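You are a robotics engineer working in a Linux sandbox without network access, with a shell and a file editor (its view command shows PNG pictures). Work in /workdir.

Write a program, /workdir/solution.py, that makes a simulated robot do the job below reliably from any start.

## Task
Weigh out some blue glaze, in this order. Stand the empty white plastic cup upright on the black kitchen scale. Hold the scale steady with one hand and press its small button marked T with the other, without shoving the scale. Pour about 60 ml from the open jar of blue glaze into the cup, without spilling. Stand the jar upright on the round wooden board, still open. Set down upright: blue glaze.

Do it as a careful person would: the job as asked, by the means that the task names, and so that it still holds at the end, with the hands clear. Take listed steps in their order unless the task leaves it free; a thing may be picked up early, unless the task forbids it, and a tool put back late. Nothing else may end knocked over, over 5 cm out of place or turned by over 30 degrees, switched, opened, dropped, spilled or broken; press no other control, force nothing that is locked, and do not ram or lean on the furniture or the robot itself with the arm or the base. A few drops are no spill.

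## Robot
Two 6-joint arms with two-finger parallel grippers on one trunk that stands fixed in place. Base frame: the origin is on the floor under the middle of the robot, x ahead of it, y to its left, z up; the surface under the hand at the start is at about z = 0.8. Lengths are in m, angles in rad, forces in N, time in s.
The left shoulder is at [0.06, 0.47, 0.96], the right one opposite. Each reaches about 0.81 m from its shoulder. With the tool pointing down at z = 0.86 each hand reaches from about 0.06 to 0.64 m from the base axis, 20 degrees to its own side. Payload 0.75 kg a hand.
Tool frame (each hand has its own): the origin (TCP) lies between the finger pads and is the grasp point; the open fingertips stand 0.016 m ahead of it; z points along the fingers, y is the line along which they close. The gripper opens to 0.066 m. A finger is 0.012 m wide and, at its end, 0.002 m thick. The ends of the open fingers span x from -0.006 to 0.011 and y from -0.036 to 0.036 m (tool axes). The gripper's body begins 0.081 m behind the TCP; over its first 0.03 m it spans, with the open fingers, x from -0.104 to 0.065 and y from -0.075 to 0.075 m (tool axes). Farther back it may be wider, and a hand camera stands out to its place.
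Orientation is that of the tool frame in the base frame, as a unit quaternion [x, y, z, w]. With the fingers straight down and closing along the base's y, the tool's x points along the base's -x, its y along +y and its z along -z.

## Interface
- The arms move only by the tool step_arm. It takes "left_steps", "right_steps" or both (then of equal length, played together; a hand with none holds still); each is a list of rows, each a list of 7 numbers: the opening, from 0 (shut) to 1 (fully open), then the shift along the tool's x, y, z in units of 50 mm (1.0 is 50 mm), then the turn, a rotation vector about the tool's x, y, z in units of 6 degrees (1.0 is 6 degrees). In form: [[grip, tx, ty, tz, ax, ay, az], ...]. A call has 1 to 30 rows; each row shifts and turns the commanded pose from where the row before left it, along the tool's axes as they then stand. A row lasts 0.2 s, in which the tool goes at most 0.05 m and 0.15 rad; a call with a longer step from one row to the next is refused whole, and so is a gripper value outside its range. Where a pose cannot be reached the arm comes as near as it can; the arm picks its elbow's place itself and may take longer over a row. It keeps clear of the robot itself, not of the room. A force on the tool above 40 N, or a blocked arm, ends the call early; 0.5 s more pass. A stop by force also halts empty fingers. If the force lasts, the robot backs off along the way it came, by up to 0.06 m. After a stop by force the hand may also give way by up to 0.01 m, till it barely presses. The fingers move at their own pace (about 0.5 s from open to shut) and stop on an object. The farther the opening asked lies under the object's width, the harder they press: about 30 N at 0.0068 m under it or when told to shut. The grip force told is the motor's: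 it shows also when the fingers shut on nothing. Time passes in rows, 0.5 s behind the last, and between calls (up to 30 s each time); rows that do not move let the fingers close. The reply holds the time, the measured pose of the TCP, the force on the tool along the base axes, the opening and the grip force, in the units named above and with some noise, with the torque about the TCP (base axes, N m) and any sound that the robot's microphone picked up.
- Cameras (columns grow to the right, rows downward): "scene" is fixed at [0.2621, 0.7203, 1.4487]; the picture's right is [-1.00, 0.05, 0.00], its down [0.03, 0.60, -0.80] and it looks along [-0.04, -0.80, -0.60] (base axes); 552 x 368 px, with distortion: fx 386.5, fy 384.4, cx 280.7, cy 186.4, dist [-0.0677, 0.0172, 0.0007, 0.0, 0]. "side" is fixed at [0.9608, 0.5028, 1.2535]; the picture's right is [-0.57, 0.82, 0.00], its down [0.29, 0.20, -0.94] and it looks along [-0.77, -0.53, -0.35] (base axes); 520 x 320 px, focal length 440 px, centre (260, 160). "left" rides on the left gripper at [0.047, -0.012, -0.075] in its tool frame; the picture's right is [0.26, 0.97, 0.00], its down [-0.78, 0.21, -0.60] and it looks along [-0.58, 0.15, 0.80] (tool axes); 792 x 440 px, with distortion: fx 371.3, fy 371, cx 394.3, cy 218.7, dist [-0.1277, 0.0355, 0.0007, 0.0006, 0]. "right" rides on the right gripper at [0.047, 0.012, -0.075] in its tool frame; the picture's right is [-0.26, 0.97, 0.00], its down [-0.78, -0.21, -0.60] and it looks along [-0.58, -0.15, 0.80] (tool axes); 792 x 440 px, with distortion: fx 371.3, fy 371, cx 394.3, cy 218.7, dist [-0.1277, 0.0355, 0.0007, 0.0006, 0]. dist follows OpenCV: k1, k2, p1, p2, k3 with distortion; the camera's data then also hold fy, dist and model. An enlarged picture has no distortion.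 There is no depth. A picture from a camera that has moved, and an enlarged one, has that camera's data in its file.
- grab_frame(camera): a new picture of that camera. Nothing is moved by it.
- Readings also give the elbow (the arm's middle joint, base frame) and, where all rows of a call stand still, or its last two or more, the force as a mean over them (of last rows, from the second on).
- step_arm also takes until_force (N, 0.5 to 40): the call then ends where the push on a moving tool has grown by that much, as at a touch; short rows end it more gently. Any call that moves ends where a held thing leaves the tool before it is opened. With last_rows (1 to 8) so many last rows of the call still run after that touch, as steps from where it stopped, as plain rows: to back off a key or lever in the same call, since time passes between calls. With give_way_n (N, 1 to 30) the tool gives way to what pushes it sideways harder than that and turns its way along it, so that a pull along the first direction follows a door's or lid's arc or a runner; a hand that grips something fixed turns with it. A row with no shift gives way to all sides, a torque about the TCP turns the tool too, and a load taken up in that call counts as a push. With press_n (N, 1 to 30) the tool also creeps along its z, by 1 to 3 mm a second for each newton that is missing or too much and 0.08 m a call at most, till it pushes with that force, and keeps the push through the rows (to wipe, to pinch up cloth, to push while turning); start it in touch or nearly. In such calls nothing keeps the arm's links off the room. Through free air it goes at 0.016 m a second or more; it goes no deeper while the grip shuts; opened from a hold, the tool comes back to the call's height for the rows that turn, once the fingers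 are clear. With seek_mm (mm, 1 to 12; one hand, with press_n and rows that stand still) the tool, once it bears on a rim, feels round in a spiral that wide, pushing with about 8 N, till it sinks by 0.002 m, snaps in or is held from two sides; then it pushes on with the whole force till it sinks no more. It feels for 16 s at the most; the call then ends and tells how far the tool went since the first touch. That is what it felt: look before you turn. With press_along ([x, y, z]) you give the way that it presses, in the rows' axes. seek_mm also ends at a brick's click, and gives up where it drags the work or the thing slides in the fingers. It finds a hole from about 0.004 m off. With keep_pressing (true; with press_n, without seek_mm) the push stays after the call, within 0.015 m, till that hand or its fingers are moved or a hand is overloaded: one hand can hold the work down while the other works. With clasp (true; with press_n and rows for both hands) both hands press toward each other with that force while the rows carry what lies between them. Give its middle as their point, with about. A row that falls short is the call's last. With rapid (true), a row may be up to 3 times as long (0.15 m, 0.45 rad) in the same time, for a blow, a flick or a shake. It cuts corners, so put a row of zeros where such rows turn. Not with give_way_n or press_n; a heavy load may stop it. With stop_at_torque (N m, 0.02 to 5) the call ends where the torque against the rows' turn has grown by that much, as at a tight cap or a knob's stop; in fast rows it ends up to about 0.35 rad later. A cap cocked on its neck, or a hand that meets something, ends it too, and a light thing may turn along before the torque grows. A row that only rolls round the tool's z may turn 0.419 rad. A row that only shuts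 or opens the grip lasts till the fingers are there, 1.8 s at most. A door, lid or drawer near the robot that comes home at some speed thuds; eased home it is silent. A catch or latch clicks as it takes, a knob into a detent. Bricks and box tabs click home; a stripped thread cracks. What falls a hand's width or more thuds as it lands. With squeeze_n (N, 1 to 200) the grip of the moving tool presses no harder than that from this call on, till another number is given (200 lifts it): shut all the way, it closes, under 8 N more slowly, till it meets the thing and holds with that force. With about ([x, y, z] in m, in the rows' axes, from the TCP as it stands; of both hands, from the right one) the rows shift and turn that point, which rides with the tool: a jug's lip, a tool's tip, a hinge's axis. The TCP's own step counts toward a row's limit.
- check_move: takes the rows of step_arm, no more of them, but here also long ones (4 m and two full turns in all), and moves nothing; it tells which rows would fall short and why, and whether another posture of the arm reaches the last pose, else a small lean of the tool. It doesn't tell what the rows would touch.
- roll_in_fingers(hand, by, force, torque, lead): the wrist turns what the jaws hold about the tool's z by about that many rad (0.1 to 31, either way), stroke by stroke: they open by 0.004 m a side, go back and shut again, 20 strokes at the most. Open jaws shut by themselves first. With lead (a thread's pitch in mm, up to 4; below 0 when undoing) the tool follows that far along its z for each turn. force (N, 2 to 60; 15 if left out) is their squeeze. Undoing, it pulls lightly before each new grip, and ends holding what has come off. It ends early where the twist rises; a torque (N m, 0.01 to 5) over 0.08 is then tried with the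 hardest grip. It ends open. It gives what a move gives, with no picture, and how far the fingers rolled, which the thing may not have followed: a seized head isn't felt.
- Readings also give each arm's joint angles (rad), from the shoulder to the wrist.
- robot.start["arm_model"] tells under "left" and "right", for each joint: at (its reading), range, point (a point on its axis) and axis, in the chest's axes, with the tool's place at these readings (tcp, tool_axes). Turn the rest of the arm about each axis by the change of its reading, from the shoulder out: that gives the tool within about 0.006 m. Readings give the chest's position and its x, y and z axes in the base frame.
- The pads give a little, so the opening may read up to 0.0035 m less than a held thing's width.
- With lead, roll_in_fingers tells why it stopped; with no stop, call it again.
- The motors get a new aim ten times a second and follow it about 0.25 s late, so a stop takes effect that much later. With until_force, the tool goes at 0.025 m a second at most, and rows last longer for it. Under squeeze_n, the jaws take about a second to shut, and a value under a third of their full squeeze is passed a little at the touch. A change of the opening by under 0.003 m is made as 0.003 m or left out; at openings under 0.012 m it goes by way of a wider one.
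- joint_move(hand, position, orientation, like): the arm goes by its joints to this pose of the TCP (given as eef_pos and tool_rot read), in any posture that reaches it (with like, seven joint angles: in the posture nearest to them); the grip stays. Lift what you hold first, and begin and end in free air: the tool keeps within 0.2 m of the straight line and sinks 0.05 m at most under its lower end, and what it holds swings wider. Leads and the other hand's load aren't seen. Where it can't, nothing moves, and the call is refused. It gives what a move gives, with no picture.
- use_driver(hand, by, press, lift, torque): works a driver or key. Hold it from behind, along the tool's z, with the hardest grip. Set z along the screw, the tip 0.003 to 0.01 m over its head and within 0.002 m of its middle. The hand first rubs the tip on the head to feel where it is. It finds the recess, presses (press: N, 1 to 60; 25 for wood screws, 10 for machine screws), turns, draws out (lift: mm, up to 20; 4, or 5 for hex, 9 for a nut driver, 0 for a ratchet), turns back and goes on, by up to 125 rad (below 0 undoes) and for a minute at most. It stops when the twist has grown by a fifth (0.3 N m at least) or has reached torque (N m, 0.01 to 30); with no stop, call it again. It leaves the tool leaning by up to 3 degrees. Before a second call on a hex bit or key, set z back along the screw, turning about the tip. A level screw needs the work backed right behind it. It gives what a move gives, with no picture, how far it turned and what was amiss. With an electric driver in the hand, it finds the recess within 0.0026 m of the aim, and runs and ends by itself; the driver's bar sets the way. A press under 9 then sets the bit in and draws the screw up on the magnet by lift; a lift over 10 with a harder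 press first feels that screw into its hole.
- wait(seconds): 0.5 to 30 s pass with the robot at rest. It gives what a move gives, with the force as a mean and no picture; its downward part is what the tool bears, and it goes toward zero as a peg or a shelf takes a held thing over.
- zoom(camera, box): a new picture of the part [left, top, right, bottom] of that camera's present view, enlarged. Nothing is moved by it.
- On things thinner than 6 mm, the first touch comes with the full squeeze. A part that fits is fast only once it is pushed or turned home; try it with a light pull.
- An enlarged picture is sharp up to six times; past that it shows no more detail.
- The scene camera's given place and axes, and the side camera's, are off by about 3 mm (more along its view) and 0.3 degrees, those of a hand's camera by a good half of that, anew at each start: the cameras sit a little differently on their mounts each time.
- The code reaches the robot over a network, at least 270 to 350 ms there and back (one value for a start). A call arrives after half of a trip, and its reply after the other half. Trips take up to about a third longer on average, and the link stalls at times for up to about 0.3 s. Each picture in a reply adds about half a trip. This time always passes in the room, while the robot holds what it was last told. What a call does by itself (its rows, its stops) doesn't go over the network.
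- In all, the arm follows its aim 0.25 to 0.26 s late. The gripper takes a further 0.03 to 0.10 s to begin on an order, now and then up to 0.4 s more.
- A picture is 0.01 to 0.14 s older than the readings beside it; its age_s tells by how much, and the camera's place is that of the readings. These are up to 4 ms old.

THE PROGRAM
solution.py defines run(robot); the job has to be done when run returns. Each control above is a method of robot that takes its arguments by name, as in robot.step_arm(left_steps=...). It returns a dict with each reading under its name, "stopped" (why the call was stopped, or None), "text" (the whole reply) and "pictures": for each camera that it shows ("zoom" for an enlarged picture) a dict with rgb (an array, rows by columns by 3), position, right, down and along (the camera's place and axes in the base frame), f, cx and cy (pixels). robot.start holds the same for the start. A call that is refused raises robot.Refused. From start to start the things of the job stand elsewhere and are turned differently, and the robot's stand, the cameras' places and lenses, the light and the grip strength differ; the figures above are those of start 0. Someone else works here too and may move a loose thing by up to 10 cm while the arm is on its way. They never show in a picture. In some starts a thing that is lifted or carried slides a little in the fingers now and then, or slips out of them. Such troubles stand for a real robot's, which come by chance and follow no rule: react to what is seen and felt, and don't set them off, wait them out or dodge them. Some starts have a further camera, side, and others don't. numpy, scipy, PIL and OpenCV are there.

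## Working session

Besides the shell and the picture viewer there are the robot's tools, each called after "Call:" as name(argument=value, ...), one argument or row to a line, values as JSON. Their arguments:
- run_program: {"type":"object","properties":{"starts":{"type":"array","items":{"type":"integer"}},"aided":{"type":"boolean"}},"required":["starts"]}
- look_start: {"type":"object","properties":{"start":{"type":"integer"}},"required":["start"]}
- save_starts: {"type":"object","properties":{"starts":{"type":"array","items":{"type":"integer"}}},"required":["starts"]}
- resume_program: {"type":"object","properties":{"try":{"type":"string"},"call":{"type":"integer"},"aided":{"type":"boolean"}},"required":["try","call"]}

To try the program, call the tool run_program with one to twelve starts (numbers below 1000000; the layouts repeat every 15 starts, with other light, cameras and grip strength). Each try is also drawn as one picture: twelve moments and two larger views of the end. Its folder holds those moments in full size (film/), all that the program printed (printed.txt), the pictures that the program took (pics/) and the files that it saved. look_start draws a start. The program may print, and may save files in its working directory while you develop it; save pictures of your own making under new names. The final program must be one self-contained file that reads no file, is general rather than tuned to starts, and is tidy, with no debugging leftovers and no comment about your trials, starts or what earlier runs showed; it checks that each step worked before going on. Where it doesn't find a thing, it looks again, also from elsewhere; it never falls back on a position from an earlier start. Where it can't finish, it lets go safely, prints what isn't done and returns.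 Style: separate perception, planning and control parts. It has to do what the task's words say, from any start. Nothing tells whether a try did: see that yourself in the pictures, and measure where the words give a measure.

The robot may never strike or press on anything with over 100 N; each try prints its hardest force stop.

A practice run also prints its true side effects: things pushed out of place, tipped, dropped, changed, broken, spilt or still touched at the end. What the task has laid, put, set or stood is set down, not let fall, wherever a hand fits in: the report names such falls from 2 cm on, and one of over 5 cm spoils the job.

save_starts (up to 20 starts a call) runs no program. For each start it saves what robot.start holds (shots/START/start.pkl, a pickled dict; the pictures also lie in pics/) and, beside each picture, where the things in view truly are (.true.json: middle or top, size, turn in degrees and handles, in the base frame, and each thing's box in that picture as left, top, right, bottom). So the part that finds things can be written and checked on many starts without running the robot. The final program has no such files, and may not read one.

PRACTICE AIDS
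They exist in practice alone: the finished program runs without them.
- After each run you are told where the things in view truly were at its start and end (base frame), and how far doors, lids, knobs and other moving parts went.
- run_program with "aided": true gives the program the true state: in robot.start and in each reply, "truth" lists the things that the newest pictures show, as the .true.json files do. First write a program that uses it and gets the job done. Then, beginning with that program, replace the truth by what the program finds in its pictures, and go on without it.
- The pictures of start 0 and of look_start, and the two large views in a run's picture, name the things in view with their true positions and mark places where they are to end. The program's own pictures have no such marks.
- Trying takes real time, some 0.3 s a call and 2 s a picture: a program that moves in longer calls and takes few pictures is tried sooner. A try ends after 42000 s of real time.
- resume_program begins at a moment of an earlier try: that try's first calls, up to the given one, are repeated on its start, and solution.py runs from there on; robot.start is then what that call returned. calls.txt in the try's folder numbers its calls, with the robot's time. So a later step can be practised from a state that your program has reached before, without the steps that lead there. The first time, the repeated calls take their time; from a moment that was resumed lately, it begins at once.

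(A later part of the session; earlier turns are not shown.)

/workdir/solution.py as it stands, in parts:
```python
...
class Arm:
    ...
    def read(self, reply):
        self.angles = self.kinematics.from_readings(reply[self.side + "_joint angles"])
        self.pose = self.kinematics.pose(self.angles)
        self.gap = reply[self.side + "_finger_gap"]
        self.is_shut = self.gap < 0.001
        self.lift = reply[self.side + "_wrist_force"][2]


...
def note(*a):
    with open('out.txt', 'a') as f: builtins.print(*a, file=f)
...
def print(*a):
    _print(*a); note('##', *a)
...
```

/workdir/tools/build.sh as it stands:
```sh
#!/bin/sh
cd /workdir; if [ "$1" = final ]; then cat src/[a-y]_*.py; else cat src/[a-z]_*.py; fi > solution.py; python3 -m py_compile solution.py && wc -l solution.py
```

View /workdir/runs/027_start1524/film.png

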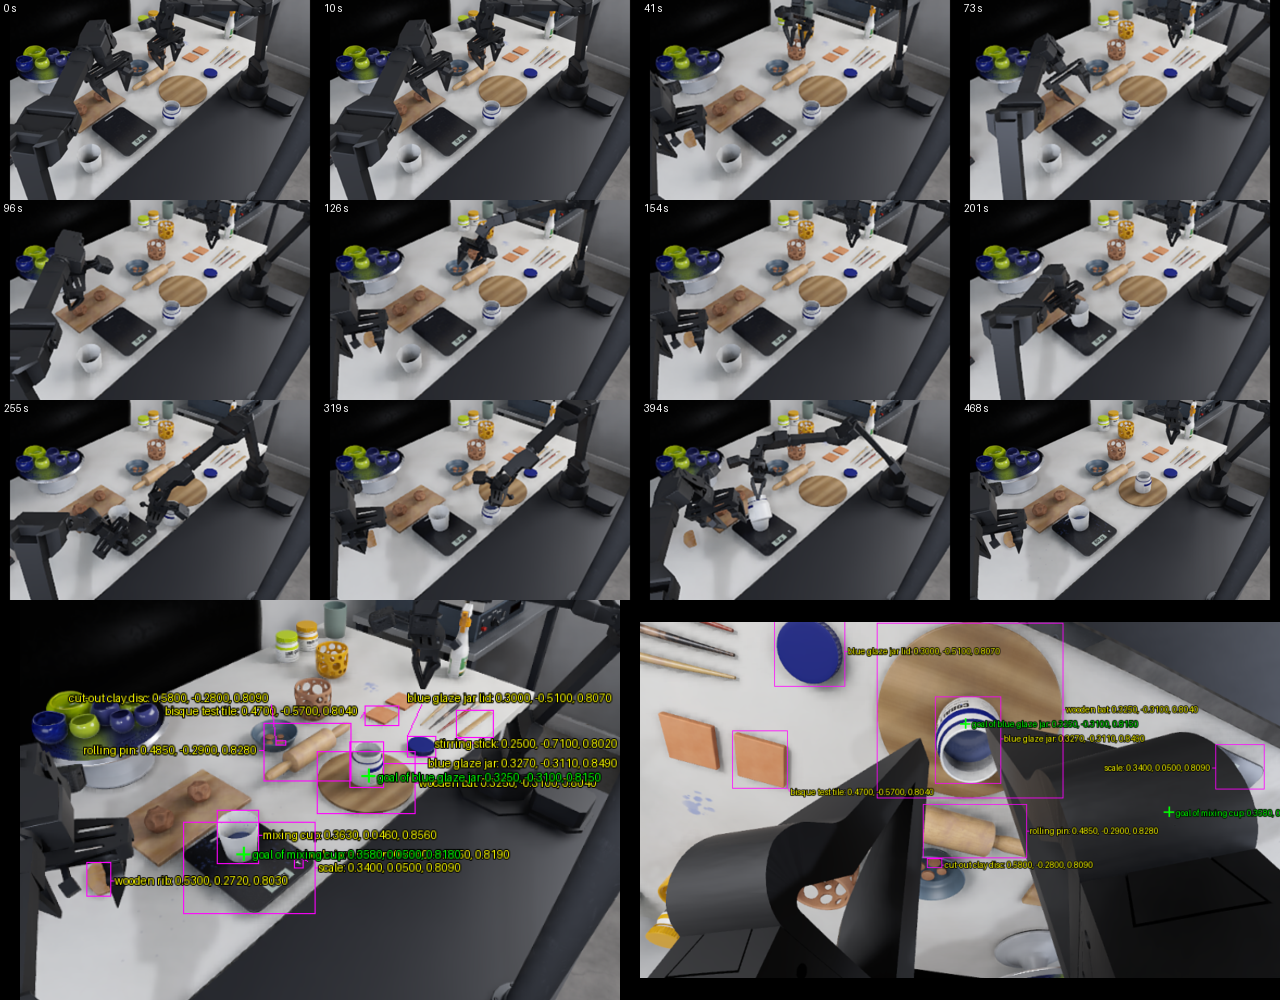

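```bash
cd /workdir; tools/build.sh final; awk 'length>100{print FILENAME": "FNR}' solution.py; python3 - <<'E'
import ast,re
src=open('/workdir/solution.py').read(); t=ast.parse(src)
names=set()
for n in ast.walk(t):
    if isinstance(n,(ast.FunctionDef,ast.ClassDef)): names.add(n.name)
    if isinstance(n,ast.Name) and isinstance(n.ctx,ast.Store): names.add(n.id)
    if isinstance(n,ast.Attribute) and isinstance(n.ctx,ast.Store): names.add(n.attr)
    if isinstance(n,ast.arg): names.add(n.arg)
print('used once:',[n for n in sorted(names) if len(re.findall(r'\b'+n+r'\b',src))<2])
print([w for w in ('open(','pickle','truth','note(','import os','SPY','start ') if w in src])
E
sed -n '/^class Job/,$p' solution.py
```

```text
1693 solution.py
used once: ['run']
['start ']
class Job:
    """The steps of the task. Each can be started again from wherever it went wrong."""

    SQUEEZE = {"cup": 12, "jar": 200}
    GRAMS_PER_RADIAN = 6.5 / DEG
    # A little more runs out after the last reading.
    ENOUGH = TARGET_GRAMS - 2

    def __init__(self, robot):
        self.arms = {side: Arm(robot.start, side) for side in SIDES}
        self.eyes = Eyes(robot, self.arms)
        self.tracker = self.eyes.tracker
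        self.planner = Planner(self.arms, self.eyes)
        self.control = Controller(robot, self.arms, self.tracker)
        self.taken_from = {}
        self.poured, self.dry_tilt = 0, 24 * DEG

    # ---- moving

    def move(self, side, pose):
        pace = 0.5 if self.tracker.held_by(side) else 1.0
        self.control.follow(side, self.planner.route(side, pose), pace)

    def bring(self, name, pose):
        """Carry a held vessel to this pose."""
        self.move(self.tracker.holder[name], pose @ self.tracker.grip_on(name))

    def rest(self, *sides):
        """Take these hands out of the way, as far as they are empty."""
        for side in sides:
            pose = self.planner.resting(side)
            away = np.linalg.norm(self.tracker.tool(side) - pose) > 0.1
            if away and not self.tracker.held_by(side):
                self.move(side, pose)

    def face(self, side, targets, seen_from, **options):
        """Bring a hand's camera to a new place from which it sees the targets."""
        self.move(side, self.planner.viewpoint(side, targets, seen_from, **options))
        self.control.grip(side, FULL_GAP)
        seen_from.append(self.tracker.angles(side))

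    # ---- looking

    def search_round(self, name, area, point):
        """Look for a thing round a point from two places, with the nearest empty hand."""
        side = min((side for side in SIDES if not self.tracker.held_by(side)),
                   key=lambda side: np.linalg.norm(self.arms[side].kinematics.shoulder - point))
        self.rest(OTHER[side])
        seen_from = []
        for _ in range(2):
            try:
                self.face(side, point + ring(0.1, 0, 16), seen_from, ignore=[name])
            except NoWay:
                return False
            if self.eyes.search(side, name, area):
                return True
        return False

    def search_by_hand(self, name, area):
        """Search an area strip by strip, from the robot outward."""
        strips = int(np.ceil((area[1, 1] - area[0, 1]) / 0.4))
        middles = sorted(np.linspace(*area[:, 1], 2 * strips + 1)[1::2], key=abs)
        return any(self.search_round(name, area, np.array([area[:, 0].mean(), y, TABLE + 0.04]))
                   for y in middles)

    def search_from_afar(self, name, area):
        return any(self.eyes.search(camera, name, area) for camera in self.eyes.fixed)

    def find(self, name):
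        """Search for a thing, first near where it last was, and from several places."""
        areas = [WORK_AREA]
        if name in self.tracker.anchor:
            last = place(self.tracker.thing(name))[:2]
            areas.insert(0, np.array([last - 0.13, last + 0.13]))
        if not any(self.search_from_afar(name, area) or self.search_by_hand(name, area)
                   for area in areas):
            raise Trouble(f"the {name} is nowhere to be seen")

    def is_in_place(self, name, side=None):
        """Whether a camera, this hand's first, shows a thing where it is expected or close by."""
        if name not in self.tracker.anchor:
            return False
        cameras = [side, OTHER[side], *self.eyes.fixed] if side else [*self.eyes.fixed, *SIDES]
        for times in (0, 5):
            self.tracker.doubt(name, times)
            if any(self.eyes.confirms(camera, name) for camera in cameras):
                return True
        return False

    def locate(self, *names):
        for name in names:
            if not self.is_in_place(name):
                self.find(name)

    def check(self, name, side):
        if not self.is_in_place(name, side):
            raise Trouble(f"the {name} is no longer seen where it was")

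    def calibrate(self, side):
        """Learn an arm's errors by looking at the scale from four postures."""
        seen_from, misses = [], 0
        while len(seen_from) - misses < 4:
            self.rest(OTHER[side])
            self.face(side, carry(self.tracker.thing("scale"), SCALE_TOP), seen_from)
            if self.eyes.studies_scale(side):
                continue
            misses += 1
            if misses == 1:
                self.locate("scale")
            elif misses > 4 or not self.search_by_hand("scale", WORK_AREA):
                raise Trouble(f"the {side} hand's camera does not make out the scale")

    def stands_on(self, name, support):
        self.locate(support, name)
        return self.tracker.is_over(name, support)

    def weigh(self, side, coming=NO_SPHERES):
        """Read the scale with an empty hand's camera or a fixed one, moving the hand if need be."""
        seen_from = [self.tracker.angles(side)]
        for _ in range(4):
            for camera in [side, *self.eyes.fixed]:
                grams = self.eyes.grams(camera)
                if grams is not None:
                    return grams
            display = carry(self.tracker.thing("scale"), DISPLAY_OUTLINE)
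            self.face(side, display, seen_from, coming=coming)
        raise Trouble("the scale's display cannot be read")

    # ---- handling the vessels

    def check_hold(self, name):
        """Make sure that a vessel is still in the fingers, and see how it lies in them."""
        side = self.tracker.holder[name]
        if self.arms[side].is_shut:
            raise Trouble(f"the {name} is not in the fingers")
        self.is_in_place(name, OTHER[side])

    def pick_up(self, name, support, to_pour=False):
        """Take a vessel by its wall, as suits setting it on the support later."""
        self.rest(*SIDES)
        self.locate(name)
        side, turn, grip = self.planner.grasp(name, support, to_pour)
        self.control.grip(side, PINCH_GAP)
        self.move(side, raised(self.tracker.thing(name) @ turn @ grip, HOVER))
        for height in (0.036, 0):
            self.check(name, side)
            self.control.reach(side, raised(self.tracker.thing(name) @ turn @ grip, height), 0.3)
        self.check(name, side)
        self.taken_from[name] = self.tracker.thing(name) @ turn
        for squeeze in (5, self.SQUEEZE[name]):
            self.control.grip(side, 0, squeeze_n=squeeze)
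        self.tracker.picked_up(name, side, self.taken_from[name])
        self.control.rise(side, 0.03, pace=0.25)
        self.check_hold(name)

    def lower(self, name, pose):
        """Lower the held vessel till it stands at this pose."""
        if not self.control.touch(self.tracker.holder[name], pose @ self.tracker.grip_on(name), 6):
            raise Trouble(f"the {name} met nothing to stand on")

    def release(self, name):
        side = self.tracker.holder[name]
        for gap in (0.01, 0.023):
            self.control.grip(side, gap)
        self.tracker.let_go(name)
        self.control.rise(side, HOVER, pace=0.3)

    def put_back(self, name):
        """Stand a held vessel where it was taken from."""
        self.bring(name, raised(self.taken_from[name], 0.03))
        self.lower(name, self.taken_from[name])
        self.release(name)

    def stand(self, name, support):
        """Stand a vessel on the scale or the board, unless it is there."""
        if name not in self.tracker.holder:
            if self.stands_on(name, support):
                return
            self.pick_up(name, support)
        side = self.tracker.holder[name]
        self.rest(OTHER[side])
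        self.locate(support)
        spot = self.planner.spot(name, support)
        self.bring(name, raised(self.tracker.thing(support) @ spot, 0.03))
        self.check_hold(name)
        self.check(support, side)
        self.lower(name, self.tracker.thing(support) @ spot)
        self.check(support, side)
        self.release(name)
        self.check(name, side)
        if not self.stands_on(name, support):
            raise Trouble(f"the {name} does not stand on the {support}")

    # ---- pouring

    def tip_jar(self, azimuth, tilts, spare=0.0):
        """Take the jar through these tilts, with its lip over the cup."""
        side = self.tracker.holder["jar"]
        jars = raised(pouring(self.tracker.thing("cup"), azimuth, np.array(tilts)), spare)
        way = self.arms[side].kinematics.solve(jars @ self.tracker.grip_on("jar"))
        self.control.follow(side, np.vstack([self.tracker.angles(side), way]), pace=0.5)

    def right_jar(self, azimuth):
        """Tip the jar back, rising a little as it starts."""
        tilts = np.linspace(tilt_of(self.tracker.thing("jar")), 0, 16)[1:]
        self.tip_jar(azimuth, tilts, spare=0.015)

    def check_lip(self):
        lip = place(self.tracker.thing("jar") @ frame([SHAPES["jar"].rim, 0, 0]))
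        if np.linalg.norm((lip - place(self.tracker.thing("cup")))[:2]) > 0.02:
            raise Trouble("the jar's lip is not over the middle of the cup")

    def dose(self, azimuth, watcher, swept):
        """Tip the jar a little at a time till the scale shows enough."""
        self.tip_jar(azimuth, np.linspace(0, self.dry_tilt, 9))
        self.check("cup", watcher)
        self.tracker.cup_is_empty = False
        while self.poured < self.ENOUGH:
            self.check_hold("jar")
            tilt = tilt_of(self.tracker.thing("jar"))
            if tilt > 92 * DEG:
                raise Trouble("no more glaze comes out of the jar")
            self.dry_tilt = max(self.dry_tilt, tilt - 12 * DEG)
            missing = self.ENOUGH + 1 - self.poured
            step = np.clip(missing / self.GRAMS_PER_RADIAN, 0.3 * DEG, 3.5 * DEG)
            self.tip_jar(azimuth, [tilt + (step if self.poured else 3 * DEG)])
            self.check_lip()
            if self.poured:
                self.control.wait(1)
            self.poured = self.weigh(watcher, swept)

    # ---- the steps

    def survey(self):
        """Find the things, and learn the arms' errors."""
        for name in SHAPES:
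            self.search_from_afar(name, WORK_AREA)
        if "scale" not in self.tracker.anchor:
            self.find("scale")
        for side in SIDES:
            self.calibrate(side)
        for name in SHAPES:
            if name not in self.tracker.anchor:
                self.find(name)

    def place_cup(self):
        self.stand("cup", "scale")

    def tare(self):
        """One hand bears on the scale while the other presses its button."""
        self.rest(*SIDES)
        self.place_cup()
        holder, hold, press = self.planner.tare()
        presser = OTHER[holder]
        poses = {holder: hold, presser: press}
        for side, pose in poses.items():
            self.control.grip(side, 0, squeeze_n=200)
            self.move(side, raised(self.tracker.thing("scale") @ pose, HOVER))
            self.check("scale", side)
        for side, pose in poses.items():
            near = raised(self.tracker.thing("scale") @ pose, 0.025)
            self.control.reach(side, near, tolerance=0.004)
            self.check("scale", side)
        if not self.control.touch(holder, self.tracker.thing("scale") @ hold, force=7):
            raise Trouble("the steadying hand did not meet the scale")
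        self.check("scale", presser)
        self.control.touch(presser, self.tracker.thing("scale") @ press, force=27)
        self.control.rise(presser, HOVER)
        self.control.rise(holder, HOVER)
        self.rest(presser)
        if self.weigh(holder) > 1:
            raise Trouble("the scale does not show zero")

    def pour(self):
        """One hand pours while the other's camera watches the cup and the display."""
        if self.poured >= self.ENOUGH:
            return
        if "jar" not in self.tracker.holder:
            self.place_cup()
            self.pick_up("jar", "board", to_pour=True)
        watcher = OTHER[self.tracker.holder["jar"]]
        self.rest(watcher)
        if not self.stands_on("cup", "scale"):
            self.put_back("jar")
            raise Trouble("the cup is no longer on the scale")
        azimuth, swept = self.planner.pour()
        targets = np.vstack([carry(self.tracker.thing("scale"), DISPLAY_OUTLINE),
                             carry(self.tracker.thing("cup"), ring(0.055, 0, 8))])
        self.face(watcher, targets, [], coming=swept)
        self.poured = self.weigh(watcher, swept)
        self.check("cup", watcher)
        self.bring("jar", raised(pouring(self.tracker.thing("cup"), azimuth, 0.0), 0.01))
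        self.check_hold("jar")
        self.check("cup", watcher)
        try:
            self.dose(azimuth, watcher, swept)
        finally:
            self.right_jar(azimuth)
        self.poured = self.weigh(watcher, swept)
        if self.poured < TARGET_GRAMS - TOLERANCE_GRAMS:
            raise Trouble(f"the scale shows only {self.poured} g")

    def place_jar(self):
        self.stand("jar", "board")

    def finish(self):
        """Take the hands away, and see that both vessels still stand where they belong."""
        for step in (self.place_cup, self.place_jar):
            self.rest(*SIDES)
            step()
        self.rest(*SIDES)

    # ---- when something has gone wrong

    def back_off(self):
        """Take note of what has left the fingers, and lift the hands clear of the things."""
        for side in SIDES:
            name = self.tracker.held_by(side)
            if name and self.arms[side].is_shut:
                self.tracker.let_go(name)
                self.control.grip(side, PINCH_GAP)
            clear = TABLE + (0.13 if self.tracker.held_by(side) else 0.17)
            missing = clear - self.tracker.tool(side)[2, 3]
            if missing > 0.005:
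                self.control.rise(side, missing)

    def clear_hands(self):
        """Stand down whatever is held, and take the hands away."""
        self.back_off()
        for name in list(self.tracker.holder):
            self.put_back(name)
        self.rest(*SIDES)


def attempt(step, job, tries, errors):
    """Try a step several times, every third time afresh. Returns the last trouble, or None."""
    trouble = None
    for count in range(tries):
        try:
            if count % 3:
                job.back_off()
            elif count:
                job.clear_hands()
            step()
            return None
        except errors as error:
            trouble = error
            print(f"Setback: {trouble}.")
    return trouble


def run(robot):
    job = Job(robot)
    errors = (Trouble, robot.Refused)
    steps = [("find the things", job.survey),
             ("stand the cup on the scale", job.place_cup),
             ("tare the scale", job.tare),
             ("pour the glaze", job.pour),
             ("stand the jar on the board", job.place_jar),
             ("check that all stands in place with the hands clear", job.finish)]
    for index, (_, step) in enumerate(steps):
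        trouble = attempt(step, job, 8, errors)
        if trouble:
            attempt(job.clear_hands, job, 3, errors)
            print(f"Not done ({trouble}): " + "; ".join(title for title, _ in steps[index:]) + ".")
            return
    if job.poured > TARGET_GRAMS + TOLERANCE_GRAMS:
        print(f"Not done as asked: {job.poured} g of glaze are too much.")
    else:
        print(f"Done: the scale shows {job.poured} g of glaze.")
```

```bash
cd /workdir; grep -n -i -E "start |trial|run[s ]|debug|earlier" solution.py; rm -rf /tmp/src_028; cp -r src /tmp/src_028; cp solution.py /tmp/solution_028.py; md5sum solution.py
```

```text
276:        """The elbow's place, and the frame at the wrist whose x runs along the forearm."""
1261:        """Go along a way of true joint angles, in legs that start and end gently."""
1329:    # A little more runs out after the last reading.
5497a04e49b8dda28d626a4c50d507cf  solution.py
```

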